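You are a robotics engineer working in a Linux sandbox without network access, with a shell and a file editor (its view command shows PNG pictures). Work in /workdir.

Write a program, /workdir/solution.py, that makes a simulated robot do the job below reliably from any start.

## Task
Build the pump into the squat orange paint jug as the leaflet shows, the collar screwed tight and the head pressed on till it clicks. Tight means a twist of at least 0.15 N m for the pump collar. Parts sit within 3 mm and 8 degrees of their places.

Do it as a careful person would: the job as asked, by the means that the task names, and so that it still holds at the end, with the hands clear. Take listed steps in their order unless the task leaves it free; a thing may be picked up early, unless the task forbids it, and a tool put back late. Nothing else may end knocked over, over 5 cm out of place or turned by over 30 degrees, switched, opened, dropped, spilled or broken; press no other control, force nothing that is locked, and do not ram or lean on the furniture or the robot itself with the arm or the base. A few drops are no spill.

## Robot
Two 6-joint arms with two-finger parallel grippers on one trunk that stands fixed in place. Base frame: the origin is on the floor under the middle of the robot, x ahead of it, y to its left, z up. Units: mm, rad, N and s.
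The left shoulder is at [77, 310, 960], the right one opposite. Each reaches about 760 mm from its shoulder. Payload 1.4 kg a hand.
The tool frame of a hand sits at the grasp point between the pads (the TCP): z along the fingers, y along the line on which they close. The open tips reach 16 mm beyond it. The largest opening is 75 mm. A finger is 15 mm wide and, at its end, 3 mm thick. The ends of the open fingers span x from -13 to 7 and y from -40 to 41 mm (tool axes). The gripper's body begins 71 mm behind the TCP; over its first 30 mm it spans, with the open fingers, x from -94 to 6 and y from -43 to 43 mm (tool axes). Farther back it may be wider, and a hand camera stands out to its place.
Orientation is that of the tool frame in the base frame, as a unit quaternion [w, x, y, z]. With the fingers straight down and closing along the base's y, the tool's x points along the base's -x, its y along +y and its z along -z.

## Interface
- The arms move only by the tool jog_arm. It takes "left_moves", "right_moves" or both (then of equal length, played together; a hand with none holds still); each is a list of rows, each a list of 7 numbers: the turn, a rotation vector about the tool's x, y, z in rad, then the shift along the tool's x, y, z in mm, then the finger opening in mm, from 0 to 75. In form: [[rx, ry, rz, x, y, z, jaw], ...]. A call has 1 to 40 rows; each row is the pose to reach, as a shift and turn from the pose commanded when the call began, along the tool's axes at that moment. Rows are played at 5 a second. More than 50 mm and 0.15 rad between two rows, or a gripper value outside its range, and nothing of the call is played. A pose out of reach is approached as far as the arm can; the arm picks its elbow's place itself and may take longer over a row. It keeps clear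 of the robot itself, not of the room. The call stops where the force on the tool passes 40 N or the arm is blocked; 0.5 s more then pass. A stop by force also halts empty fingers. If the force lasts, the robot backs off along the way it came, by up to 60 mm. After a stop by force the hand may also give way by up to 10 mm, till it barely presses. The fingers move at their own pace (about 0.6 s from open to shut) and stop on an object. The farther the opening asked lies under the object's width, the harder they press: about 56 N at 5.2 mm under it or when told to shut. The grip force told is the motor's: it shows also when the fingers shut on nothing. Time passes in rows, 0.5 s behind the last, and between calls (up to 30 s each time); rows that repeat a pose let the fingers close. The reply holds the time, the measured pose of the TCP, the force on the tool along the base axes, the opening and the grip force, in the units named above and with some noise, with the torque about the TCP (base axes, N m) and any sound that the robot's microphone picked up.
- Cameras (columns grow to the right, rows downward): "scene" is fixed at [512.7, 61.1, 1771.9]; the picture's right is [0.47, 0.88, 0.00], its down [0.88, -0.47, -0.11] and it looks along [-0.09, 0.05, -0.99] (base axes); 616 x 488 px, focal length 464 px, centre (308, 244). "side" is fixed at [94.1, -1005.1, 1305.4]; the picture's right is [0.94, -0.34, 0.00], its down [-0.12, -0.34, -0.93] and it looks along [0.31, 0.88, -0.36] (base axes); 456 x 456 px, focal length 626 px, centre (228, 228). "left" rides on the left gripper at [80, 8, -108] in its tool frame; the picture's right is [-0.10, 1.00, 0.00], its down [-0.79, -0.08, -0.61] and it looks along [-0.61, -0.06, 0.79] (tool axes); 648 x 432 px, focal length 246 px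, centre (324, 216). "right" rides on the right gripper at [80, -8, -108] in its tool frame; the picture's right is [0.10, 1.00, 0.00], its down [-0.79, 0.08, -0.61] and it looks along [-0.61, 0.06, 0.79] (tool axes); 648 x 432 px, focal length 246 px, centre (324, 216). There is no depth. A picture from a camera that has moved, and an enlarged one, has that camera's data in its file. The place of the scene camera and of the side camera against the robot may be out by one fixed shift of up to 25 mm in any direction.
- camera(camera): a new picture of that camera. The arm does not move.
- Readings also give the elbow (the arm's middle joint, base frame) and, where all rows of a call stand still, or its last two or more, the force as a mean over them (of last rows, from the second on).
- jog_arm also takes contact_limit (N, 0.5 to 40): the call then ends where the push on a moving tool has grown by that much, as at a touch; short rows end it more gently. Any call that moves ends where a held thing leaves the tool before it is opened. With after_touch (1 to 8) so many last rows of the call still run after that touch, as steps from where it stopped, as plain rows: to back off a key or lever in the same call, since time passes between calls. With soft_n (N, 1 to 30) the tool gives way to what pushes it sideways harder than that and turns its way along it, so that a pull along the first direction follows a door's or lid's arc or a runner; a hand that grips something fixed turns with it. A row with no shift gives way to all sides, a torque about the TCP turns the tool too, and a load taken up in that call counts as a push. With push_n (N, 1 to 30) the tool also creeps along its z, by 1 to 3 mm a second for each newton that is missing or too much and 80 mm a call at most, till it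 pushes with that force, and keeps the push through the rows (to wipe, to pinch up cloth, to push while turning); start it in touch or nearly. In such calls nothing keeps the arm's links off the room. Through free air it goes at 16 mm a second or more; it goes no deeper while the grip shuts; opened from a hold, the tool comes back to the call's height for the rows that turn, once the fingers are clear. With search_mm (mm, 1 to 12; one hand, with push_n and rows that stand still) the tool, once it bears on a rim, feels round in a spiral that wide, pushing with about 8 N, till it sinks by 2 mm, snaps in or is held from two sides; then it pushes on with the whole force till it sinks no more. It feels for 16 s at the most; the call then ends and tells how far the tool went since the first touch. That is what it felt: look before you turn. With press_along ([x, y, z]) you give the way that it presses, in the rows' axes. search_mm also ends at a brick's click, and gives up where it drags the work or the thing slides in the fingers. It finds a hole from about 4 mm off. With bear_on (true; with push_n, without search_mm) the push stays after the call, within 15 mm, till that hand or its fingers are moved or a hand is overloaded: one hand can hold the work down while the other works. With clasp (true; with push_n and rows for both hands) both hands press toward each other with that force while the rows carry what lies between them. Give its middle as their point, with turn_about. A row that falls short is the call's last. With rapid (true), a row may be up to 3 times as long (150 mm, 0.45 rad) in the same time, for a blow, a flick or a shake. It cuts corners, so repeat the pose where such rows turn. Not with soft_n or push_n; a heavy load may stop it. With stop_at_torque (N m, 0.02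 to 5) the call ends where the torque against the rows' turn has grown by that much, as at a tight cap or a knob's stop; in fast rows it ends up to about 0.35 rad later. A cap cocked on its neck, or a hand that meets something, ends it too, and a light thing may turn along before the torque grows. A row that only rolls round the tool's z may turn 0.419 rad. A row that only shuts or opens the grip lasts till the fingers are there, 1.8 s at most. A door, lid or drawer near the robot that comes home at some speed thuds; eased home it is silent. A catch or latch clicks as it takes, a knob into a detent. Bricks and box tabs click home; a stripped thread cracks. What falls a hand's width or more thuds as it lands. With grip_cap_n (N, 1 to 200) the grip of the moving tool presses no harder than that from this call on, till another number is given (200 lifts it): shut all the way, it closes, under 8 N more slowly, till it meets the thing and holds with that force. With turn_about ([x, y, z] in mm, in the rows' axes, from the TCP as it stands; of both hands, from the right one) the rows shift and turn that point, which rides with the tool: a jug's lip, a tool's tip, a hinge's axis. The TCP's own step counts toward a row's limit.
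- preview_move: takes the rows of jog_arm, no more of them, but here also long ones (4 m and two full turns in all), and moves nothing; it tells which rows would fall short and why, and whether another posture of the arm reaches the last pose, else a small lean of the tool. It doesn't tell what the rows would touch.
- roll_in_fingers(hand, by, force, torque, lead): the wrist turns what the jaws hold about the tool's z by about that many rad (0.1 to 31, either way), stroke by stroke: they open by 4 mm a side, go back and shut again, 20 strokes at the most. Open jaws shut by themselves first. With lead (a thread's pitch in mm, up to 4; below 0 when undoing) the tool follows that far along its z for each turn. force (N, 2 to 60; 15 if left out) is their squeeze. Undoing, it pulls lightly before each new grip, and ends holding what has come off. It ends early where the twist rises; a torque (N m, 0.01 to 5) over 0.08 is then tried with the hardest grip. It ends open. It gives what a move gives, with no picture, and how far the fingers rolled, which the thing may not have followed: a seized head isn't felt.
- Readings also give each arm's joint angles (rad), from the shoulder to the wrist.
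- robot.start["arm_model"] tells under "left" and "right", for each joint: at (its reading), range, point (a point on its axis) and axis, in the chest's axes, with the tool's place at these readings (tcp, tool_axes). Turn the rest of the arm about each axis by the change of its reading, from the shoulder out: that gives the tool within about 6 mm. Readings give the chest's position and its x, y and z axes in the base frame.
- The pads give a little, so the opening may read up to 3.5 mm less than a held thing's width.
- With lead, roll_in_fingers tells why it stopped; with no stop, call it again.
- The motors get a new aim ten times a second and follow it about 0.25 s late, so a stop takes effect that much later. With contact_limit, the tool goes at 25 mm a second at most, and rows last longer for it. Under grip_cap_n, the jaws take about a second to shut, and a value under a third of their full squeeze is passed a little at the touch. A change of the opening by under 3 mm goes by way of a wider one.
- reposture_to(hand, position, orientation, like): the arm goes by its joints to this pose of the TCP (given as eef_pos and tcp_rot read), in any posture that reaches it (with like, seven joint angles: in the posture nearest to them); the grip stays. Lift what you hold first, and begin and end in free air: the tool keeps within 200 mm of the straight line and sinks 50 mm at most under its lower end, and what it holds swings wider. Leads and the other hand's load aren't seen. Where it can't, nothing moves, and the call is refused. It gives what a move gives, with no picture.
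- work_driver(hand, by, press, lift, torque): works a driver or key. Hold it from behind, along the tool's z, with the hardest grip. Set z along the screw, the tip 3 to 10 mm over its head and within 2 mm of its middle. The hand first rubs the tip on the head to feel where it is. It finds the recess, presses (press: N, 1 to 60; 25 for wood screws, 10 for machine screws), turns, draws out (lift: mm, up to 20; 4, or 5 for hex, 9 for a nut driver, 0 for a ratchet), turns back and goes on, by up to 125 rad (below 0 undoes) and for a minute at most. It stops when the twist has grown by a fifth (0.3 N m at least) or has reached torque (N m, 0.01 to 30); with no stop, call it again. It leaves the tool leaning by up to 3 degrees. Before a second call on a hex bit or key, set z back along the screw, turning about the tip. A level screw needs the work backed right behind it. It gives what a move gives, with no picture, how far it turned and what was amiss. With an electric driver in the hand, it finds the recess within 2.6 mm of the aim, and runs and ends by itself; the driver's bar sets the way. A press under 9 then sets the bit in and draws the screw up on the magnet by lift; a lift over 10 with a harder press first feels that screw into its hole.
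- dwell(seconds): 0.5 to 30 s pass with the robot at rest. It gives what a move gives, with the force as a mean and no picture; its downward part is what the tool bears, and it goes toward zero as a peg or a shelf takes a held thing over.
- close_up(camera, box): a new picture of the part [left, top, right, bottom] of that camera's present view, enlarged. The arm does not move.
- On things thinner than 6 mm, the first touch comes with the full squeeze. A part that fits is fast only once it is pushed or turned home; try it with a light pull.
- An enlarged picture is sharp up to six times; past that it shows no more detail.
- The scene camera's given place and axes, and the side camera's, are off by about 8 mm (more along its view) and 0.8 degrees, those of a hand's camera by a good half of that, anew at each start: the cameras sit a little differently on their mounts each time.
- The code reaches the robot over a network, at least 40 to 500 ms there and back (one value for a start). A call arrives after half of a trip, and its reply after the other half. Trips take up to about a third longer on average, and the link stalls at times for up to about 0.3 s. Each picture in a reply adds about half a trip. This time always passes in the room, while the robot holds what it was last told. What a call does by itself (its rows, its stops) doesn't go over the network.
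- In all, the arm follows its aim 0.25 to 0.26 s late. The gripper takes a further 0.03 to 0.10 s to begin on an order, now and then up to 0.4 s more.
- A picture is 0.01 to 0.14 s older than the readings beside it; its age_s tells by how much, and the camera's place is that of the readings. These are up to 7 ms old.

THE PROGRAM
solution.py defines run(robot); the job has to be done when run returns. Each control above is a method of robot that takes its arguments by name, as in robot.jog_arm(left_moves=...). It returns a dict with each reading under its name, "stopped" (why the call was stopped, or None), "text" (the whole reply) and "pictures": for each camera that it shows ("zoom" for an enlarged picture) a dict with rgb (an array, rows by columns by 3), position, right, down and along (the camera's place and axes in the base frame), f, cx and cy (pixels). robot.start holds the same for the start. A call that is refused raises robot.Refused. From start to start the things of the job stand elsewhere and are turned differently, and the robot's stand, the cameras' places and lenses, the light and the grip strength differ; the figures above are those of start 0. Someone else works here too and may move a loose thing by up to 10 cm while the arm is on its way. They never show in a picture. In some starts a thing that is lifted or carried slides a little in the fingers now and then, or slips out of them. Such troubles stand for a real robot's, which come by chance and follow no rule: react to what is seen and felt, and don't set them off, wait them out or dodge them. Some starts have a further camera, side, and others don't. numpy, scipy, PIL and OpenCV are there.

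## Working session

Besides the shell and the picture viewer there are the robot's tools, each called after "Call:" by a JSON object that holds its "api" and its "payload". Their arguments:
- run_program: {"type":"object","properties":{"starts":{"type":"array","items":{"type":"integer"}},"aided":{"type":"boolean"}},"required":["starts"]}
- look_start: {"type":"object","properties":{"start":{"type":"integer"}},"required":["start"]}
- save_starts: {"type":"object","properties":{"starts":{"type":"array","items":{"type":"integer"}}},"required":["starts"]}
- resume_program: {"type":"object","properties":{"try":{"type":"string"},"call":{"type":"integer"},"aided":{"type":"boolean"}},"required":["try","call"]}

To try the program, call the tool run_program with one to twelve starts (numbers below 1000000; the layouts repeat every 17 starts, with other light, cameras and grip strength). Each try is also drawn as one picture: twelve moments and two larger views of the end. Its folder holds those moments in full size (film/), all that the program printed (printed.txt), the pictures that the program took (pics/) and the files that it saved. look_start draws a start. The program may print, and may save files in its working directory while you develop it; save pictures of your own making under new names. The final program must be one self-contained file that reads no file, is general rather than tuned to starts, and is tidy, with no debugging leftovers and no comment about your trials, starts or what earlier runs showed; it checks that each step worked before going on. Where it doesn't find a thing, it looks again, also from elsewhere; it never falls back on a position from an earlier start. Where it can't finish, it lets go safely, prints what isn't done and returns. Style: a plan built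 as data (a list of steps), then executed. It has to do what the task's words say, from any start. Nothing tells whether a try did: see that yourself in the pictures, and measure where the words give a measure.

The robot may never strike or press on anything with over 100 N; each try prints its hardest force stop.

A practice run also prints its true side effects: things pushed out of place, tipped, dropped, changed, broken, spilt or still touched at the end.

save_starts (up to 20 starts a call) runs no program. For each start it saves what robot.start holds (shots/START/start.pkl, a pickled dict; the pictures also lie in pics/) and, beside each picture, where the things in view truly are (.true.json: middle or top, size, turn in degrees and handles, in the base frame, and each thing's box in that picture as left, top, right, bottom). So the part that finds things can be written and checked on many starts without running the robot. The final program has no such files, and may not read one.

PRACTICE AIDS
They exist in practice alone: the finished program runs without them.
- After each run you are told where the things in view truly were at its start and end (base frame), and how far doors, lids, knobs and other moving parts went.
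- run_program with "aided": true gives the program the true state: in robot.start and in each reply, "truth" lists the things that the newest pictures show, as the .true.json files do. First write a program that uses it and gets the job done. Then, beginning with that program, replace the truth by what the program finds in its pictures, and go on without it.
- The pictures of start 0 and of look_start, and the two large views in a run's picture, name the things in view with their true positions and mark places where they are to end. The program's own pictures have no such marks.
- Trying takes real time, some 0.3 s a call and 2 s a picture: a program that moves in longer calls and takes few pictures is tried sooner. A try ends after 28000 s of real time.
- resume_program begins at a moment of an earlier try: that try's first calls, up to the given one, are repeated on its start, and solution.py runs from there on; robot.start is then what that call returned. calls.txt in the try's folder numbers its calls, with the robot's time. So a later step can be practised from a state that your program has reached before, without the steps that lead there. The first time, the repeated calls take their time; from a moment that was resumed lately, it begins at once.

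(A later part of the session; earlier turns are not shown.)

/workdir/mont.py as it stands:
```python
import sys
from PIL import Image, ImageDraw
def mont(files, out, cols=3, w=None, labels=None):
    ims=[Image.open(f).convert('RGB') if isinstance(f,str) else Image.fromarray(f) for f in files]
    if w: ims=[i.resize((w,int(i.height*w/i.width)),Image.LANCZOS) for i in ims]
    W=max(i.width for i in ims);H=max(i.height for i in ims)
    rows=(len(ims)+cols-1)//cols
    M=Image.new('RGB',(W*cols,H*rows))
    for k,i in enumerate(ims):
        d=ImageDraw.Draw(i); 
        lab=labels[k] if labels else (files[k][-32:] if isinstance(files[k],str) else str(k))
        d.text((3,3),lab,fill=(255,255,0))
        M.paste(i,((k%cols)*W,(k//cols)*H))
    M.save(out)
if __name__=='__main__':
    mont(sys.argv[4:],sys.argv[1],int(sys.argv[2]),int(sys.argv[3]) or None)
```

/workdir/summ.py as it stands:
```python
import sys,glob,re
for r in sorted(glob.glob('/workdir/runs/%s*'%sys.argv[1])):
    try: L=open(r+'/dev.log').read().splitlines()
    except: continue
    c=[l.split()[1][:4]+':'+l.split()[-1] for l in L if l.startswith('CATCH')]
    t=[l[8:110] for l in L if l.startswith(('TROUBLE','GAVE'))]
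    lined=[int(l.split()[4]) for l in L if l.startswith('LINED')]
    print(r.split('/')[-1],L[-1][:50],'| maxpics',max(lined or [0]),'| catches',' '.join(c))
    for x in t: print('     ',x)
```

Call:
{"api": "run_program", "payload": {"starts": [4026,4027,4028,4029,4030,4031,4032,4033,4034,4035,4036,4037]}}

```text
start 4026: the program ran to its end; ended at 703 s after 330 calls; force stops 0; side effects: none; picture: runs/040_start4026/film.png
truly, at the start (base frame, mm): squat paint jug middle [542.0, -64.0, 807.0], turned -104.0 degrees; pump barrel middle [516.0, 200.0, 820.0], turned -91.0 degrees; valve ball middle [460.0, 125.0, 761.0], turned 179.0 degrees; pump spring middle [515.0, 125.0, 769.0], turned 179.0 degrees; pump piston middle [461.0, 200.0, 787.0], turned 179.0 degrees; dose ring middle [505.0, -167.0, 746.0], turned 159.0 degrees; pump collar middle [410.0, -207.0, 756.0], turned -62.0 degrees; pump head middle [524.0, -274.0, 776.0], turned -38.0 degrees; peg block middle [528.0, -269.0, 758.0], turned -128.0 degrees
truly, at the end (base frame, mm): squat paint jug middle [543.0, -61.0, 807.0], turned -113.0 degrees; pump barrel middle [543.0, -61.0, 820.0], turned -131.0 degrees; pump spring middle [543.0, -62.0, 848.0], turned 137.0 degrees; pump piston middle [543.0, -61.0, 900.0], turned 123.0 degrees; dose ring middle [543.0, -61.0, 900.0], turned 169.0 degrees; pump collar middle [543.0, -61.0, 877.0], turned 112.0 degrees; pump head middle [518.0, -51.0, 936.0], turned -112.0 degrees; drying board middle [489.0, 166.0, 787.0], turned -90.0 degrees; peg block middle [528.0, -269.0, 758.0], turned -129.0 degrees
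finished: calls 330 t 703.0 real 1351

start 4027: the program ran to its end; ended at 901 s after 412 calls; force stops 0; side effects: none; picture: runs/040_start4027/film.png
truly, at the start (base frame, mm): squat paint jug middle [549.0, -79.0, 807.0], turned -124.0 degrees; pump barrel middle [576.0, 180.0, 820.0], turned -84.0 degrees; valve ball middle [529.0, 99.0, 761.0], turned -174.0 degrees; pump spring middle [584.0, 105.0, 769.0], turned -174.0 degrees; pump piston middle [522.0, 174.0, 787.0], turned -174.0 degrees; dose ring middle [434.0, -278.0, 746.0], turned 178.0 degrees; pump collar middle [429.0, -157.0, 756.0], turned -100.0 degrees; pump head middle [512.0, -261.0, 776.0], turned 15.0 degrees; peg block middle [510.0, -254.0, 758.0], turned -75.0 degrees; drying board middle [555.0, 142.0, 787.0], turned -84.0 degrees
truly, at the end (base frame, mm): squat paint jug middle [623.0, 1.0, 807.0], turned -87.0 degrees; pump barrel middle [623.0, 1.0, 820.0], turned -117.0 degrees; valve ball middle [623.0, 1.0, 821.0], turned -166.0 degrees; pump spring middle [624.0, 0.0, 848.0], turned 130.0 degrees; pump piston middle [624.0, 1.0, 900.0], turned 107.0 degrees; dose ring middle [623.0, 1.0, 900.0], turned -116.0 degrees; pump collar middle [623.0, 1.0, 877.0], turned 58.0 degrees; pump head middle [597.0, -1.0, 936.0], turned -86.0 degrees; peg block middle [510.0, -254.0, 758.0], turned -75.0 degrees; drying board middle [555.0, 192.0, 787.0], turned -64.0 degrees
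TROUBLE call 83 pic 40 Trouble('the spring has been moved')
TROUBLE call 100 pic 54 Lost('it has lost the jug')
finished: calls 412 t 901.3 real 1621

start 4028: the program ran to its end; ended at 787 s after 353 calls; force stops 0; side effects: none; picture: runs/040_start4028/film.png
truly, at the start (base frame, mm): squat paint jug middle [560.0, -56.0, 807.0], turned -100.0 degrees; pump barrel middle [560.0, 160.0, 820.0], turned -102.0 degrees; valve ball middle [490.0, 99.0, 761.0], turned 168.0 degrees; pump spring middle [544.0, 87.0, 769.0], turned 168.0 degrees; pump piston middle [506.0, 172.0, 787.0], turned 168.0 degrees; dose ring middle [552.0, -155.0, 746.0], turned 154.0 degrees; pump collar middle [406.0, -193.0, 756.0], turned -109.0 degrees; pump head middle [571.0, -256.0, 776.0], turned -12.0 degrees
truly, at the end (base frame, mm): squat paint jug middle [557.0, -56.0, 807.0], turned -114.0 degrees; pump barrel middle [558.0, -56.0, 820.0], turned -144.0 degrees; pump spring middle [559.0, -56.0, 848.0], turned 136.0 degrees; pump piston middle [557.0, -56.0, 900.0], turned 81.0 degrees; dose ring middle [557.0, -56.0, 900.0], turned 164.0 degrees; pump collar middle [557.0, -56.0, 877.0], turned 77.0 degrees; pump head middle [533.0, -46.0, 936.0], turned -113.0 degrees; peg block middle [572.0, -249.0, 758.0], turned -102.0 degrees; drying board middle [527.0, 132.0, 787.0], turned -102.0 degrees
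finished: calls 353 t 786.5 real 1478

start 4029: the program ran to its end; ended at 780 s after 361 calls; force stops 0; side effects: none; picture: runs/040_start4029/film.png
truly, at the start (base frame, mm): squat paint jug middle [612.0, -81.0, 807.0], turned -88.0 degrees; pump barrel middle [500.0, 181.0, 820.0], turned -96.0 degrees; valve ball middle [437.0, 112.0, 761.0], turned 174.0 degrees; pump spring middle [492.0, 106.0, 769.0], turned 174.0 degrees; pump piston middle [445.0, 187.0, 787.0], turned 174.0 degrees; dose ring middle [508.0, -175.0, 746.0], turned -169.0 degrees; pump collar middle [442.0, -209.0, 756.0], turned -73.0 degrees; pump head middle [530.0, -267.0, 776.0], turned -4.0 degrees; peg block middle [531.0, -261.0, 758.0], turned -94.0 degrees; drying board middle [471.0, 149.0, 787.0], turned -96.0 degrees
truly, at the end (base frame, mm): squat paint jug middle [613.0, -75.0, 807.0], turned -104.0 degrees; pump barrel middle [613.0, -76.0, 820.0], turned -128.0 degrees; valve ball middle [613.0, -76.0, 821.0], turned 130.0 degrees; pump spring middle [614.0, -75.0, 848.0], turned 131.0 degrees; pump piston middle [613.0, -75.0, 900.0], turned 84.0 degrees; dose ring middle [613.0, -75.0, 900.0], turned -168.0 degrees; pump collar middle [613.0, -75.0, 877.0], turned 91.0 degrees; pump head middle [587.0, -69.0, 936.0], turned -103.0 degrees; peg block middle [531.0, -261.0, 758.0], turned -94.0 degrees; drying board middle [470.0, 150.0, 787.0], turned -95.0 degrees
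finished: calls 361 t 780.1 real 1456

start 4030: the program ran to its end; ended at 835 s after 400 calls; force stops 0; side effects: none; picture: runs/040_start4030/film.png
truly, at the start (base frame, mm): squat paint jug middle [604.0, -36.0, 807.0], turned -94.0 degrees; pump barrel middle [486.0, 133.0, 820.0], turned -99.0 degrees; valve ball middle [420.0, 68.0, 761.0], turned 171.0 degrees; pump spring middle [474.0, 59.0, 769.0], turned 171.0 degrees; pump piston middle [432.0, 142.0, 787.0], turned 171.0 degrees; dose ring middle [491.0, -247.0, 746.0], turned -158.0 degrees; pump collar middle [521.0, -177.0, 756.0], turned -89.0 degrees; pump head middle [612.0, -182.0, 776.0], turned 9.0 degrees; drying board middle [456.0, 103.0, 787.0], turned -99.0 degrees
truly, at the end (base frame, mm): squat paint jug middle [604.0, -34.0, 807.0], turned -103.0 degrees; pump barrel middle [605.0, -34.0, 820.0], turned -115.0 degrees; valve ball middle [605.0, -34.0, 821.0], turned 129.0 degrees; pump spring middle [606.0, -35.0, 848.0], turned 153.0 degrees; pump piston middle [604.0, -34.0, 900.0], turned 63.0 degrees; dose ring middle [604.0, -34.0, 900.0], turned -140.0 degrees; pump collar middle [604.0, -34.0, 877.0], turned 88.0 degrees; pump head middle [578.0, -29.0, 936.0], turned -101.0 degrees; drying board middle [456.0, 103.0, 787.0], turned -99.0 degrees
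TROUBLE call 282 pic 108 Trouble('the collar is not tight')
finished: calls 400 t 834.5 real 1620

start 4031: the program ran to its end; ended at 789 s after 344 calls; force stops 0; side effects: none; picture: runs/040_start4031/film.png
truly, at the start (base frame, mm): squat paint jug middle [601.0, -59.0, 807.0], turned -59.0 degrees; pump barrel middle [483.0, 197.0, 820.0], turned -71.0 degrees; valve ball middle [456.0, 108.0, 761.0], turned -161.0 degrees; pump spring middle [508.0, 126.0, 769.0], turned -161.0 degrees; pump piston middle [431.0, 179.0, 787.0], turned -161.0 degrees; dose ring middle [445.0, -314.0, 746.0], turned 158.0 degrees; pump collar middle [460.0, -72.0, 756.0], turned -90.0 degrees; pump head middle [505.0, -241.0, 776.0], turned -6.0 degrees; peg block middle [505.0, -234.0, 758.0], turned -96.0 degrees; drying board middle [471.0, 156.0, 787.0], turned -71.0 degrees
truly, at the end (base frame, mm): squat paint jug middle [601.0, -55.0, 807.0], turned -72.0 degrees; pump barrel middle [601.0, -55.0, 820.0], turned -115.0 degrees; valve ball middle [601.0, -55.0, 821.0], turned 155.0 degrees; pump spring middle [601.0, -55.0, 848.0], turned 165.0 degrees; pump piston middle [601.0, -55.0, 900.0], turned 136.0 degrees; dose ring middle [601.0, -55.0, 900.0], turned 178.0 degrees; pump collar middle [601.0, -55.0, 877.0], turned 56.0 degrees; pump head middle [576.0, -64.0, 937.0], turned -70.0 degrees; peg block middle [505.0, -234.0, 758.0], turned -95.0 degrees; drying board middle [469.0, 156.0, 787.0], turned -70.0 degrees
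finished: calls 344 t 789.2 real 1426

start 4032: the program ran to its end; ended at 1041 s after 451 calls; force stops 0; side effects: none; picture: runs/040_start4032/film.png
truly, at the start (base frame, mm): squat paint jug middle [601.0, -25.0, 807.0], turned -86.0 degrees; pump barrel middle [474.0, 198.0, 820.0], turned -105.0 degrees; valve ball middle [401.0, 140.0, 761.0], turned 165.0 degrees; pump spring middle [454.0, 126.0, 769.0], turned 165.0 degrees; pump piston middle [420.0, 212.0, 787.0], turned 165.0 degrees; dose ring middle [480.0, -302.0, 746.0], turned -172.0 degrees; pump collar middle [488.0, -181.0, 756.0], turned -82.0 degrees; pump head middle [609.0, -184.0, 776.0], turned 18.0 degrees; drying board middle [441.0, 171.0, 787.0], turned -105.0 degrees
truly, at the end (base frame, mm): squat paint jug middle [601.0, -18.0, 807.0], turned -99.0 degrees; pump barrel middle [601.0, -18.0, 820.0], turned -158.0 degrees; valve ball middle [601.0, -18.0, 821.0], turned 119.0 degrees; pump spring middle [602.0, -18.0, 848.0], turned 123.0 degrees; pump piston middle [602.0, -18.0, 900.0], turned 5.0 degrees; dose ring middle [601.0, -18.0, 900.0], turned -143.0 degrees; pump collar middle [601.0, -18.0, 877.0], turned 2.0 degrees; pump head middle [575.0, -14.0, 936.0], turned -99.0 degrees; drying board middle [440.0, 171.0, 787.0], turned -104.0 degrees
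TROUBLE call 31 pic 14 Trouble('the jug has been moved')
finished: calls 451 t 1040.9 real 1852

start 4033: the program ran to its end; ended at 847 s after 360 calls; force stops 0; side effects: none; picture: runs/040_start4033/film.png
truly, at the start (base frame, mm): squat paint jug middle [595.0, -62.0, 807.0], turned -150.0 degrees; pump barrel middle [581.0, 141.0, 820.0], turned -127.0 degrees; valve ball middle [492.0, 114.0, 761.0], turned 143.0 degrees; pump spring middle [536.0, 81.0, 769.0], turned 143.0 degrees; pump piston middle [538.0, 174.0, 787.0], turned 143.0 degrees; dose ring middle [301.0, -88.0, 746.0], turned 142.0 degrees; pump collar middle [372.0, -30.0, 756.0], turned -159.0 degrees; pump head middle [405.0, -137.0, 776.0], turned -28.0 degrees; peg block middle [408.0, -131.0, 758.0], turned -118.0 degrees; drying board middle [540.0, 128.0, 787.0], turned -127.0 degrees
truly, at the end (base frame, mm): squat paint jug middle [592.0, -58.0, 807.0], turned -165.0 degrees; pump barrel middle [592.0, -58.0, 820.0], turned -156.0 degrees; valve ball middle [592.0, -58.0, 821.0], turned 117.0 degrees; pump spring middle [592.0, -57.0, 848.0], turned 103.0 degrees; pump piston middle [592.0, -58.0, 900.0], turned 26.0 degrees; dose ring middle [592.0, -58.0, 900.0], turned 59.0 degrees; pump collar middle [592.0, -58.0, 877.0], turned -24.0 degrees; pump head middle [583.0, -30.0, 935.0], turned -163.0 degrees; peg block middle [408.0, -131.0, 758.0], turned -118.0 degrees; drying board middle [539.0, 129.0, 787.0], turned -127.0 degrees
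finished: calls 360 t 847.1 real 1538

start 4034: the program ran to its end; ended at 796 s after 375 calls; force stops 0; side effects: none; picture: runs/040_start4034/film.png
truly, at the start (base frame, mm): squat paint jug middle [555.0, -93.0, 807.0], turned -116.0 degrees; pump barrel middle [507.0, 103.0, 820.0], turned -93.0 degrees; valve ball middle [448.0, 32.0, 761.0], turned 177.0 degrees; pump spring middle [503.0, 29.0, 769.0], turned 177.0 degrees; pump piston middle [452.0, 107.0, 787.0], turned 177.0 degrees; dose ring middle [427.0, -298.0, 746.0], turned -175.0 degrees; pump collar middle [437.0, -189.0, 756.0], turned -74.0 degrees; pump head middle [570.0, -241.0, 776.0], turned -18.0 degrees
truly, at the end (base frame, mm): squat paint jug middle [552.0, -92.0, 807.0], turned -129.0 degrees; pump barrel middle [552.0, -92.0, 820.0], turned -135.0 degrees; valve ball middle [552.0, -92.0, 821.0], turned 161.0 degrees; pump spring middle [552.0, -92.0, 848.0], turned 149.0 degrees; pump piston middle [552.0, -92.0, 900.0], turned 75.0 degrees; dose ring middle [552.0, -92.0, 900.0], turned -124.0 degrees; pump collar middle [552.0, -92.0, 877.0], turned 82.0 degrees; pump head middle [531.0, -74.0, 937.0], turned -130.0 degrees; peg block middle [569.0, -235.0, 758.0], turned -106.0 degrees; drying board middle [478.0, 69.0, 787.0], turned -92.0 degrees
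finished: calls 375 t 796.4 real 1546

start 4035: the program ran to its end; ended at 878 s after 377 calls; force stops 0; side effects: none; picture: runs/040_start4035/film.png
truly, at the start (base frame, mm): squat paint jug middle [599.0, -41.0, 807.0], turned -85.0 degrees; pump barrel middle [482.0, 173.0, 820.0], turned -93.0 degrees; valve ball middle [423.0, 101.0, 761.0], turned 177.0 degrees; pump spring middle [478.0, 98.0, 769.0], turned 177.0 degrees; pump piston middle [427.0, 176.0, 787.0], turned 177.0 degrees; dose ring middle [394.0, -185.0, 746.0], turned -156.0 degrees; pump collar middle [465.0, -59.0, 756.0], turned -100.0 degrees; pump head middle [577.0, -188.0, 776.0], turned -2.0 degrees; drying board middle [455.0, 140.0, 787.0], turned -93.0 degrees
truly, at the end (base frame, mm): squat paint jug middle [597.0, -41.0, 807.0], turned -99.0 degrees; pump barrel middle [598.0, -41.0, 820.0], turned -123.0 degrees; valve ball middle [598.0, -41.0, 821.0], turned 174.0 degrees; pump spring middle [597.0, -41.0, 848.0], turned 147.0 degrees; pump piston middle [598.0, -41.0, 900.0], turned 69.0 degrees; dose ring middle [598.0, -41.0, 900.0], turned -107.0 degrees; pump collar middle [597.0, -41.0, 877.0], turned 55.0 degrees; pump head middle [571.0, -38.0, 936.0], turned -97.0 degrees; drying board middle [455.0, 140.0, 787.0], turned -93.0 degrees; peg block middle [575.0, -182.0, 758.0], turned -90.0 degrees
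finished: calls 377 t 878.0 real 1536

start 4036: the program ran to its end; ended at 734 s after 348 calls; force stops 0; side effects: none; picture: runs/040_start4036/film.png
truly, at the start (base frame, mm): squat paint jug middle [556.0, -31.0, 807.0], turned -69.0 degrees; pump barrel middle [542.0, 193.0, 820.0], turned -74.0 degrees; valve ball middle [509.0, 106.0, 761.0], turned -164.0 degrees; pump spring middle [562.0, 121.0, 769.0], turned -164.0 degrees; pump piston middle [489.0, 178.0, 787.0], turned -164.0 degrees; dose ring middle [455.0, -281.0, 746.0], turned -176.0 degrees; pump collar middle [476.0, -218.0, 756.0], turned -109.0 degrees; pump head middle [569.0, -271.0, 776.0], turned 5.0 degrees; drying board middle [527.0, 152.0, 787.0], turned -74.0 degrees; peg block middle [569.0, -264.0, 758.0], turned -85.0 degrees
truly, at the end (base frame, mm): squat paint jug middle [554.0, -29.0, 807.0], turned -76.0 degrees; pump barrel middle [554.0, -29.0, 820.0], turned -98.0 degrees; valve ball middle [554.0, -29.0, 821.0], turned 156.0 degrees; pump spring middle [554.0, -29.0, 848.0], turned -177.0 degrees; pump piston middle [554.0, -29.0, 900.0], turned 147.0 degrees; dose ring middle [554.0, -29.0, 900.0], turned -149.0 degrees; pump collar middle [554.0, -29.0, 877.0], turned 68.0 degrees; pump head middle [528.0, -36.0, 936.0], turned -75.0 degrees; peg block middle [569.0, -264.0, 758.0], turned -86.0 degrees; drying board middle [526.0, 153.0, 787.0], turned -74.0 degrees
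finished: calls 348 t 734.3 real 1386

start 4037: the program ran to its end; ended at 737 s after 351 calls; force stops 0; side effects: none; picture: runs/040_start4037/film.png
truly, at the start (base frame, mm): squat paint jug middle [538.0, -79.0, 807.0], turned -73.0 degrees; pump barrel middle [578.0, 125.0, 820.0], turned -114.0 degrees; valve ball middle [497.0, 80.0, 761.0], turned 156.0 degrees; pump spring middle [547.0, 57.0, 769.0], turned 156.0 degrees; pump piston middle [528.0, 148.0, 787.0], turned 156.0 degrees; dose ring middle [389.0, -267.0, 746.0], turned 167.0 degrees; pump collar middle [405.0, -188.0, 756.0], turned -80.0 degrees; pump head middle [521.0, -277.0, 776.0], turned 6.0 degrees; drying board middle [541.0, 104.0, 787.0], turned -114.0 degrees; peg block middle [521.0, -270.0, 758.0], turned -84.0 degrees
truly, at the end (base frame, mm): squat paint jug middle [536.0, -78.0, 807.0], turned -80.0 degrees; pump barrel middle [536.0, -78.0, 820.0], turned -147.0 degrees; valve ball middle [536.0, -78.0, 821.0], turned 78.0 degrees; pump spring middle [537.0, -78.0, 848.0], turned 141.0 degrees; pump piston middle [536.0, -78.0, 900.0], turned 103.0 degrees; dose ring middle [536.0, -78.0, 900.0], turned 137.0 degrees; pump collar middle [536.0, -78.0, 877.0], turned 113.0 degrees; pump head middle [510.0, -83.0, 937.0], turned -80.0 degrees; peg block middle [522.0, -270.0, 758.0], turned -85.0 degrees; drying board middle [540.0, 105.0, 787.0], turned -114.0 degrees
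finished: calls 351 t 737.3 real 1409
```

```bash
cd /workdir; python3 summ.py 040; n=$(grep -n "TROUBLE" runs/040_start4027/dev.log | head -1 | cut -d: -f1); sed -n "$((n-8)),$((n+40))p" runs/040_start4027/dev.log | cut -c1-200
```

```text
040_start4026 finished: calls 330 t 703.0 real 1351 | maxpics 6 | catches 
040_start4027 finished: calls 412 t 901.3 real 1621 | maxpics 8 | catches 
      call 83 pic 40 Trouble('the spring has been moved')
      call 100 pic 54 Lost('it has lost the jug')
040_start4028 finished: calls 353 t 786.5 real 1478 | maxpics 6 | catches coll:132.8
040_start4029 finished: calls 361 t 780.1 real 1456 | maxpics 4 | catches barr:63.7
040_start4030 finished: calls 400 t 834.5 real 1620 | maxpics 6 | catches coll:133.4
      call 282 pic 108 Trouble('the collar is not tight')
040_start4031 finished: calls 344 t 789.2 real 1426 | maxpics 5 | catches 
040_start4032 finished: calls 451 t 1040.9 real 1852 | maxpics 6 | catches pist:147.2 coll:136.7
      call 31 pic 14 Trouble('the jug has been moved')
040_start4033 finished: calls 360 t 847.1 real 1538 | maxpics 4 | catches 
040_start4034 finished: calls 375 t 796.4 real 1546 | maxpics 6 | catches coll:132.4
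040_start4035 finished: calls 377 t 878.0 real 1536 | maxpics 6 | catches barr:52.7 coll:133.2
040_start4036 finished: calls 348 t 734.3 real 1386 | maxpics 6 | catches 
040_start4037 finished: calls 351 t 737.3 real 1409 | maxpics 4 | catches 
DONE 2 call 80 t 162.9 real 329
===== 3 put the spring on the ball
GRIP spring right lean 55 yaw 38
  #81 drive l 26 asked [-199.5  369.3   16.9] err [-0.3  0.2 -1.5] F [2.  0.7 0.6] w 74.9 q3 2.1
  #82 drive r 14 asked [ 33.2 186.7 -97.4] err [ 39.7 -14.6  65.8] F [-3.  -7.8  8.1] w 16.6 q3 1.1
p037 #83 right f245 0.8s dtool [ 12.2 -20.4 -12.5] spring:14/0.81 board:176/0.75 rightF:66/0.98 rightF:51/0.96
p038 #83 right f245 0.6s dtool [ 11.4 -22.1  -5.1] spring:35/0.90 board:155/0.77 rightF:66/0.98 rightF:51/0.96
p039 #83 right f245 0.4s dtool [  7.3 -13.7   1.1] spring:9/0.87 board:155/0.98 rightF:66/0.98 rightF:51/0.96
TROUBLE call 83 pic 40 Trouble('the spring has been moved')
GRIP spring left lean 50 yaw 23
  #85 drive r 43 asked [-323.8 -480.1   78.1] err [0.8 0.9 2.7] F [ 1.7 -1.5  1.7] w 48.2 q3 2.1
  #86 drive l 30 asked [ 285.  -242.2 -154.3] err [-1.  -7.7  2.8] F [-0.2  0.6  2.1] w 48.9 q3 1.7
p040 #87 left f245 0.6s dtool [-1.1 -3.2  0.9] spring:48/0.95 piston:121/0.96 board:258/0.97 leftF:71/1.00 leftF:71/0.98
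  #88 drive l 9 asked [ -3.8  13.3 -32.3] err [-1.3 -1.1  0.4] F [-0.5 -0.4  1.7] w 33.0 q3 1.7
  #88 settle l True calls 1 from [  4.  -13.7  32.3] left [-1.3 -1.1  0.4] tol 2.0 2.5
p041 #89 left f655 0.7s dtool [-1.3 -3.3  0.1] spring:193/0.86 board:220/0.99 leftF:130/0.98 leftF:113/0.96
  #90 drive l 5 asked [  2.3   4.3 -10.8] err [ 0.3  0.5 -1.7] F [-2.5  0.6  0.1] w 33.0 q3 1.7
  #90 settle l True calls 1 from [-2.2 -4.4 10.9] left [ 0.3  0.5 -1.7] tol 1.5 2.5
p042 #91 left f833 0.5s dtool [ 0.   0.3 -0.3] spring:229/0.81 board:93/0.96 leftF:171/0.97 leftF:155/0.96
  #93 settle l True calls 2 from [0.2 0.8 2.9] left [-0.5 -0.4  1. ] tol 1.0 1.0
  #94 jaws l 0 -> 18.3 F [-2.4  1.4  0.5] grip 15.9
  #95 drive l 10 asked [-0.  0. 40.] err [-0.1 -0.6 -1.2] F [ 1.  -0.8 -1.4] w 18.3 q3 1.7
p043 #96 left f747 0.5s dtool [ 0.4  1.7 -1. ] held [-0.5  0.3  0.5 -0.1 -0.8  0. ] spring:259/0.70 board:170/0.97 leftF:146/0.93 leftF:133/0.91
p044 #96 left f747 0.4s dtool [ 0.6  1.7 -1. ] held [ 0.1  0.4 -0.4 -0.1 -1.4 -0.1] spring:265/0.69 board:170/0.97 leftF:146/0.93 leftF:133/0.91
p045 #96 left f747 0.6s dtool [ 0.9  1.7 -1. ] held [-10.6  -0.3  -0.4  -2.4   8.2  -1. ] spring:247/0.85 board:170/0.97 leftF:146/0.93 leftF:133/0.91
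  #97 drive l 24 asked [ -39.6 -226.8  120.5] err [-0.2 -0.1  0.5] F [0.7 0.  0.6] w 18.3 q3 1.4
p046 #98 left f245 0.5s dtool [ 5.4 11.9  2.1] held [-0.7 -0.1  3.6  0.2 -4.2  0.3] jug:71/0.22 barrel:147/0.43 spring:65/0.91 head:77/0.96 block:27/0.95 leftF:71/0.99 leftF:71/0.98
p047 #98 left f245 0.3s dtool [5.4 9.8 0.4] held [-2.4 -0.2  5.5  0.5 -1.3  0.2] jug:72/0.25 barrel:157/0.45 spring:66/0.90 head:77/0.97 block:26/0.97 leftF:71/0.99 leftF:71/0.98
p048 #98 left f245 0.5s dtool [ 5.5  9.2 -0.7] held [-9.2 -0.2 14.7  1.7  8.5 -2.3] jug:50/0.39 barrel:181/0.46 spring:63/0.89 head:78/0.96 block:27/0.98 leftF:71/0.99 leftF:71/0.98
p049 #98 left f245 0.3s dtool [ 0.6  0.3 -1.1] held [-0.3  0.   0.5  0.1  0.2 -0.2] jug:50/0.78 barrel:192/0.60 spring:59/0.90 head:80/0.97 block:25/1.00 leftF:71/0.99 leftF:71/0.98
  #99 drive r 19 asked [189.1 227.3 -22.8] err [-2.  -1.9 -2.4] F [-3.3 -0.6 -1.3] w 75.2 q3 1.6
p050 #100 right f245 0.5s dtool [-1.9  1.2  3. ] held [ 1.   0.  -1.5 -0.2 -0.3 -0.1] jug:90/0.59 barrel:57/0.53 spring:38/0.61 piston:33/0.94 board:82/0.95 leftF:20/0.90 leftF:41/0.95 rightF:66/0.97 
p051 #100 right f245 0.4s dtool [ 2.3 10.9 -5.2] held [  9.5   0.1   5.4   0.4 -12.8   0.3] jug:91/0.58 barrel:70/0.46 spring:39/0.64 piston:35/0.94 board:85/0.95 leftF:20/0.92 leftF:43/0.93 rightF:66
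p052 #100 right f245 0.5s dtool [-7.4 -2.   9.5] held [  3.3   0.   -0.9   0.4 -12.9  -3.1] jug:99/0.64 barrel:69/0.77 spring:39/0.66 piston:27/0.98 board:42/0.91 leftF:19/0.92 leftF:40/0.91 rightF:66
p053 #100 right f245 0.4s dtool [ 1.   1.  -0.3] held [ 0.2 -0.  -0.2 -0.  -0.2  0. ] jug:87/0.58 barrel:57/0.67 spring:38/0.60 piston:24/0.98 board:48/0.95 leftF:20/0.91 leftF:41/0.95 rightF:66/0.97 
TROUBLE call 100 pic 54 Lost('it has lost the jug')
p054 #101 scene f670 0.5s dtool held [ 0.4  0.  -1.  -0.1  0.3 -0.2] jug:45/0.82 barrel:43/0.57 spring:34/0.66 piston:43/0.95 collar:75/0.92 head:25/0.95 board:193/0.93 block:60/0.97 leftF:19/0.99 lef
p055 #102 scene f1603 0.5s dtool held [-0.2  0.   0.4 -0.1  0.1 -0.1] jug:154/0.94 barrel:154/0.89 spring:82/0.45 piston:8/0.92 collar:48/0.87 board:145/1.00 leftF:48/0.93 leftF:53/0.83
SPOT jug scene True [623.5   1.1 738.7] yaw 0 None
  #103 drive r 19 asked [-190.8 -231.7   22.8] err [-0.5  1.3  1.7] F [ 1.4 -0.5  0.8] w 75.2 q3 2.1
  #104 drive l 14 asked [52.7 77.  -2.9] err [-0.2 -0.5  0.4] F [-1.  -0.7  1.4] w 18.3 q3 1.6
p056 #105 left f245 0.4s dtool [-1.5 -4.9 -0.3] held [-0.1 -0.  -0.1  0.6  0.1 -0.6] jug:88/0.97 barrel:140/0.76 spring:60/0.93 block:23/0.97 leftF:71/0.99 leftF:71/0.98
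  #106 drive r 23 asked [212.8 296.4 -34.2] err [ 2.7 -0.4 -1.7] F [-0.8 -1.2 -0.4] w 75.2 q3 1.4
p057 #107 right f245 0.4s dtool [-1.3  1.5 -0.7] held [ 0.3  0.  -0.5 -0.1 -0.3 -0.1] jug:93/0.94 barrel:58/0.86 spring:34/0.77 piston:37/0.96 board:168/0.96 leftF:18/0.91 leftF:37/0.94 rightF:66/0.95
p058 #108 right f1248 0.3s dtool [0.4 1.8 0. ] held [ 0.6 -0.1 -0.1 -0.2 -1.1 -0.1] jug:97/0.87 barrel:307/0.72 spring:258/0.43 leftF:35/0.87 leftF:109/0.73 rightF:172/0.90
p059 #108 right f1248 0.5s dtool [-0.1  0.9  0.3] held [-4.5 -0.   0.2 -0.1 -1.9  0.1] jug:92/0.96 barrel:308/0.94 spring:259/0.40 leftF:37/0.78 leftF:111/0.92 rightF:172/0.90
p060 #108 right f1248 0.5s dtool [0.5 2.  0.1] held [-2.6 -0.2 -2.6  3.5 -1.  -6.4] jug:92/0.96 barrel:308/0.94 spring:269/0.49 leftF:37/0.84 leftF:111/0.93 rightF:172/0.90
p061 #108 right f1248 0.4s dtool [-0.3  0.2 -0. ] held [ 0.2  1.   0.1 -1.9 -0.6 -0.6] jug:92/0.96 barrel:308/0.95 spring:173/0.95 leftF:27/0.82 leftF:111/0.94 rightF:172/0.91
  #109 drive l 7 asked [ 21.   -6.5 -10.4] err [-0.9  0.  -2.8] F [-6.7  3.9 -0.2] w 18.3 q3 1.2
```

View /workdir/runs/040_start4026/film.png

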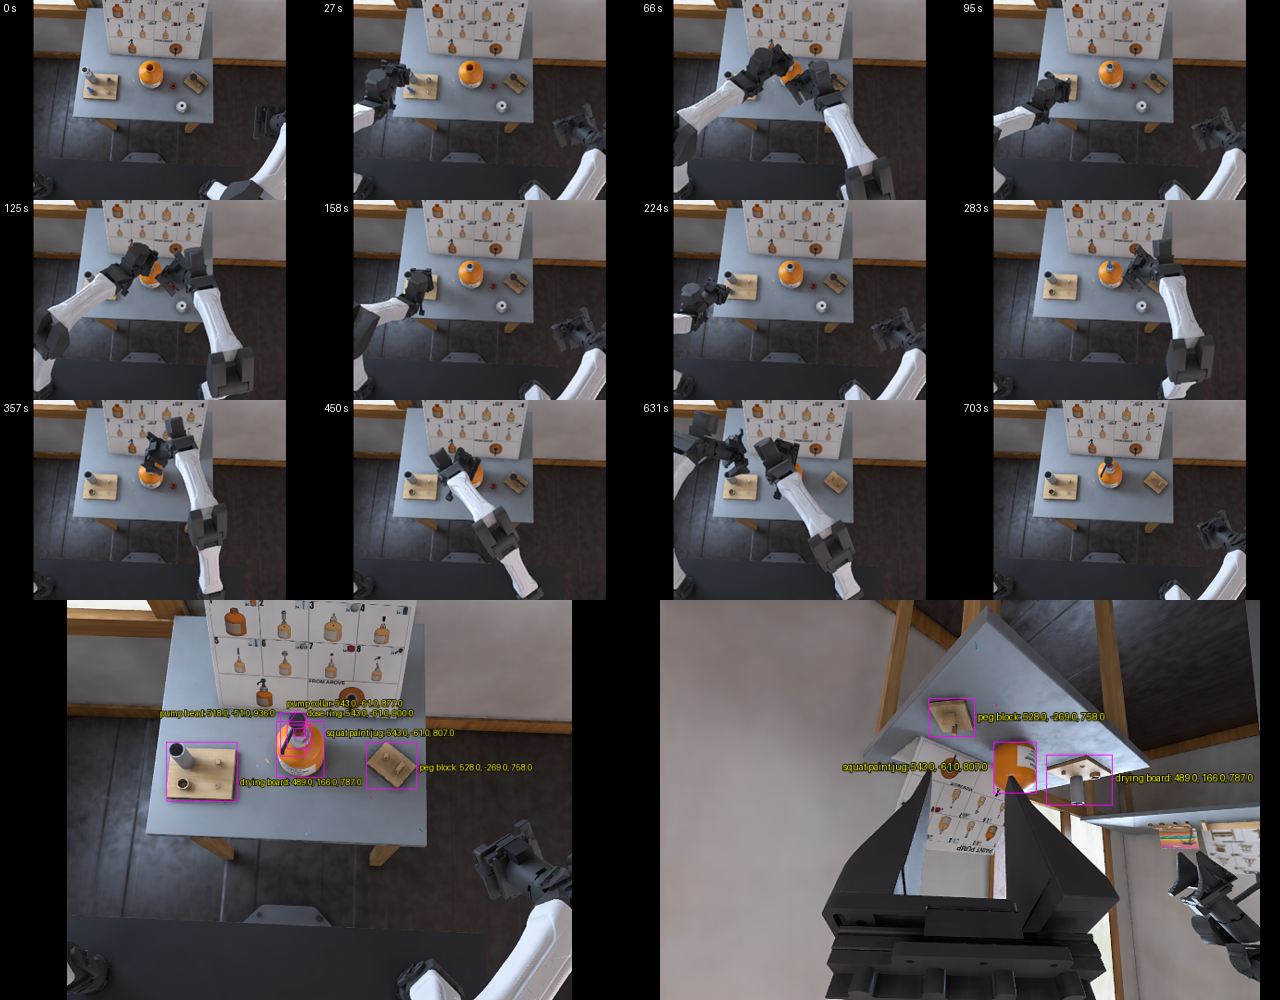

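View /workdir/runs/040_start4027/film.png

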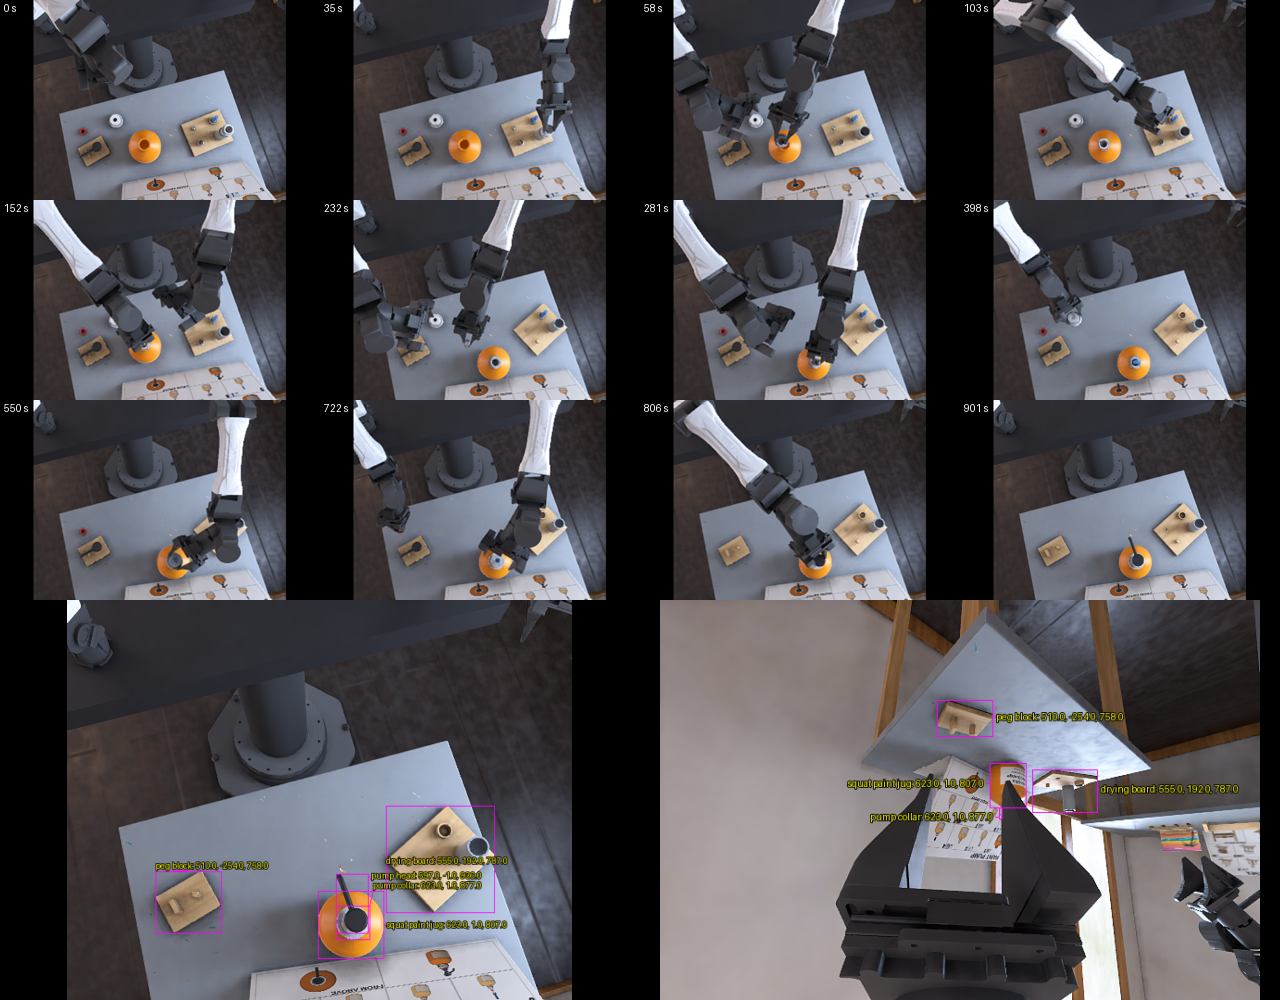

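```bash
cd /workdir; sed -n 76,86p runs/040_start4027/calls.txt | cut -c1-250; n=$(grep -n "DONE 2" runs/040_start4027/dev.log | head -1 | cut -d: -f1); sed -n "$((n-12)),$((n))p" runs/040_start4027/dev.log | cut -c1-220; ls runs/040_start4027/film; python3 mont.py v/m.png 3 600 runs/040_start4027/p03[4-79].jpg runs/040_start4027/p04[0].jpg
```

```text
76 151.7 s close_up
77 154.4 s jog_arm
78 160.3 s jog_arm
79 162.9 s jog_arm
80 163.1 s close_up
81 173.6 s jog_arm
82 177.8 s jog_arm
83 178.0 s camera
84 192.4 s jog_arm
85 194.4 s jog_arm
86 201.6 s jog_arm
p032 #71 left f1473 0.9s dtool [-0.  -0.2  0.1] held [-0.1 -0.  -0.2  0.   0.  -0. ] jug:196/0.90 barrel:425/0.96 ball:23/0.90 head:19/0.92 block:39/0.91 rightF:127/0.88
p033 #72 right f970 0.8s dtool [ 0.5 -1.6 -0.3] held [ 0.1 -0.   0.2  0.  -0.  -0. ] jug:100/0.84 barrel:520/0.94 ball:54/0.97 rightF:109/0.96 rightF:88/0.98
  #74 settle r True calls 2 from [ 0.1 -2.1 -0. ] left [ 0.4 -0.7  0.1] tol 1.0 2.0
p034 #75 left f1473 0.9s dtool [-0.1 -0.3  0.1] held [-0.2 -0.  -0.2  0.   0.  -0. ] jug:194/0.90 barrel:423/0.96 ball:23/0.87 head:18/0.94 block:38/0.92 rightF:131/0.90
p035 #76 right f964 0.8s dtool [-0.1 -0.   0.4] held [ 0.1  0.   0.2 -0.  -0.   0. ] jug:93/0.85 barrel:520/0.94 ball:53/0.97 rightF:110/0.96 rightF:89/0.98
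LINED ball 0 pics 6 off [0.8 0.1 4.2] tilt 0.4
  #77 DIP ball 153.7 -4.7 -> 145.1 moved [-1.3 -0.9 -8.6] dq [-0.3 14.7  3.4 -2.5  1.1  0.8] F [-2.8 -0.8  0.8]
  #78 jaws r 28 -> 15.9 F [-1.9  0.3  0.6] grip 0.0
  #79 drive r 8 asked [-0.  -0.  31.5] err [-0.5 -0.3 -2.8] F [-0.5 -1.2 -1.8] w 16.0 q3 1.6
p036 #80 left f1372 0.8s dtool [-0.1 -0.1  0.2] jug:152/0.96 barrel:379/0.42 ball:39/0.62 head:81/0.94 block:30/0.97 leftF:17/0.93
STATE ball world [549.6 -74.7 813.2] in jug [ 0.  0. 74.] tilt 0.0 yaw -100 truth None None None None jug None None
SAVED 2 at call 80
DONE 2 call 80 t 162.9 real 329
00_0s.png
01_35s.png
02_58s.png
03_103s.png
04_152s.png
05_232s.png
06_281s.png
07_398s.png
08_550s.png
09_722s.png
10_806s.png
11_901s.png
```

View /workdir/v/m.png

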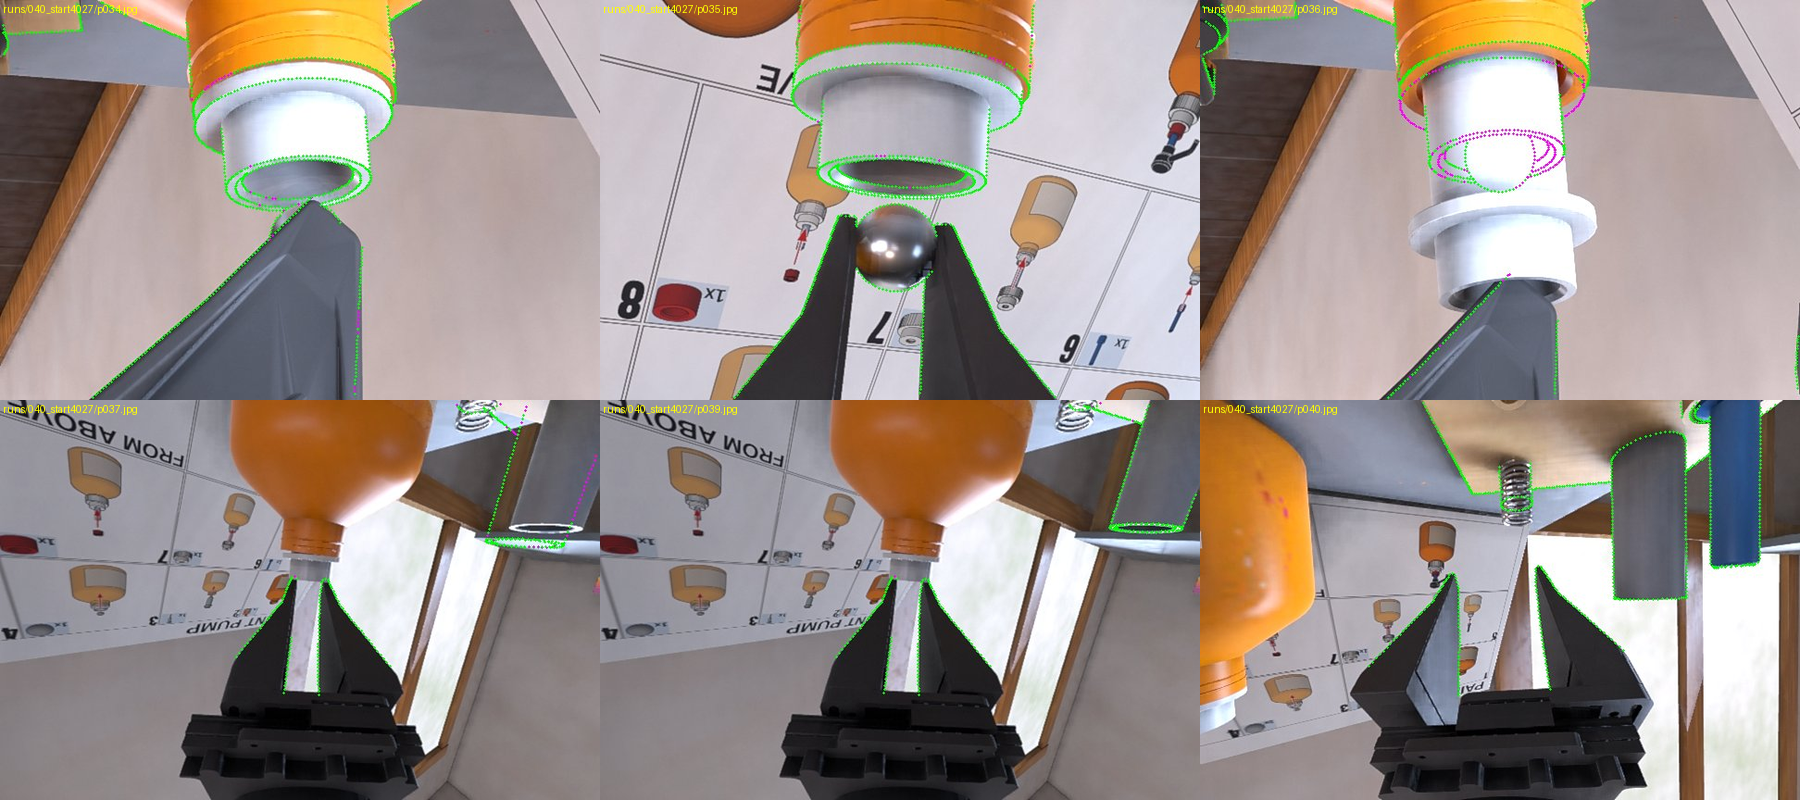

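```bash
cd /workdir; cat > scan.py <<'E'
import re,sys,glob,numpy as np
errs=[];dips={};out=[];gaps=[]
for f in sorted(sum([glob.glob('runs/%s*/dev.log'%a) for a in sys.argv[1:]],[])):
    step=''
    for l in open(f):
        if l.startswith('====='): step=l.split()[1]
        m=re.search(r'#(\d+) drive (\w) (\d+) asked \[([^\]]*)\] err \[([^\]]*)\] F \[([^\]]*)\]',l)
        if m:
            e=np.linalg.norm(np.array(m.group(5).split(),float)); errs.append(e)
            if e>12: out.append((f[5:-8],step,l.strip()[:130]))
        m=re.search(r'jaws (\w) ([\d.]+) -> ([\d.]+)',l)
        if m and float(m.group(2))>0:
            g=float(m.group(2))-float(m.group(3)); gaps.append(g)
            if abs(g)>1.5: out.append((f[5:-8],step,l.strip()[:130]))
        m=re.search(r'DIP (\w+) ([\d.]+) -([\d.]+) -> ([\d.]+)',l)
        if m: dips.setdefault(m.group(1),[]).append([float(x) for x in m.groups()[1:]])
        if 'EVENT' in l and 'heard' not in l: out.append((f[5:-8],step,l.strip()[:150]))
print('drive err pct',np.percentile(errs,[50,90,99,99.9,100]).round(1),len(errs))
print('jaw gap',np.percentile(gaps,[0,1,50,99,100]).round(1))
for o in out: print(*o)
b=np.array(dips['ball']); print('ball ends',np.percentile(b[:,2],[0,5,25,50,75,95,100]),'asked',np.percentile(b[:,1],[0,50,100]))
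for k,v in dips.items():
    v=np.array(v); print(k,'overshoot',np.percentile(v[:,0]-v[:,1]-v[:,2],[5,50,95,100]).round(1))
E
python3 scan.py 033 034 037 038_start4 039 040
```

```text
drive err pct [ 1.8  3.5  5.5  9.1 78.2] 4634
jaw gap [-0.9 -0.7  0.   0.6 12.1]
034_start2003 6 #189 drive r 8 asked [  3.6   1.3 -26.9] err [ 3.4  0.4 12.2] F [1.  0.  0.6] w 62.7 q3 0.9
037_start4012 1 #41 EVENT jog_arm ['stopped in row 4 (left hand): the held thing left the tool; the commanded pose is now the measured one']
040_start4026 6 #181 drive r 8 asked [  2.2   1.  -28.6] err [ 2.  0. 12.] F [-0.2 -0.6  0.9] w 62.2 q3 0.9
040_start4027 2 #78 jaws r 28 -> 15.9 F [-1.9  0.3  0.6] grip 0.0
040_start4027 3 #82 drive r 14 asked [ 33.2 186.7 -97.4] err [ 39.7 -14.6  65.8] F [-3.  -7.8  8.1] w 16.6 q3 1.1
ball ends [145.1   146.365 147.6   148.35  149.7   151.07  151.7  ] asked [2.2  4.35 6.9 ]
barrel overshoot [-2.6 -0.5  1.9  3.9]
ball overshoot [-2.1  0.6  2.6  3.9]
spring overshoot [-5.5 -0.7  1.3  2.8]
piston overshoot [-4.7 -0.8  2.   2.7]
collar overshoot [-8.5 -1.7  1.5  3.5]
ring overshoot [-5.1 -0.8  2.1  4.9]
head overshoot [-3.  -2.  -1.4 -1.2]
```

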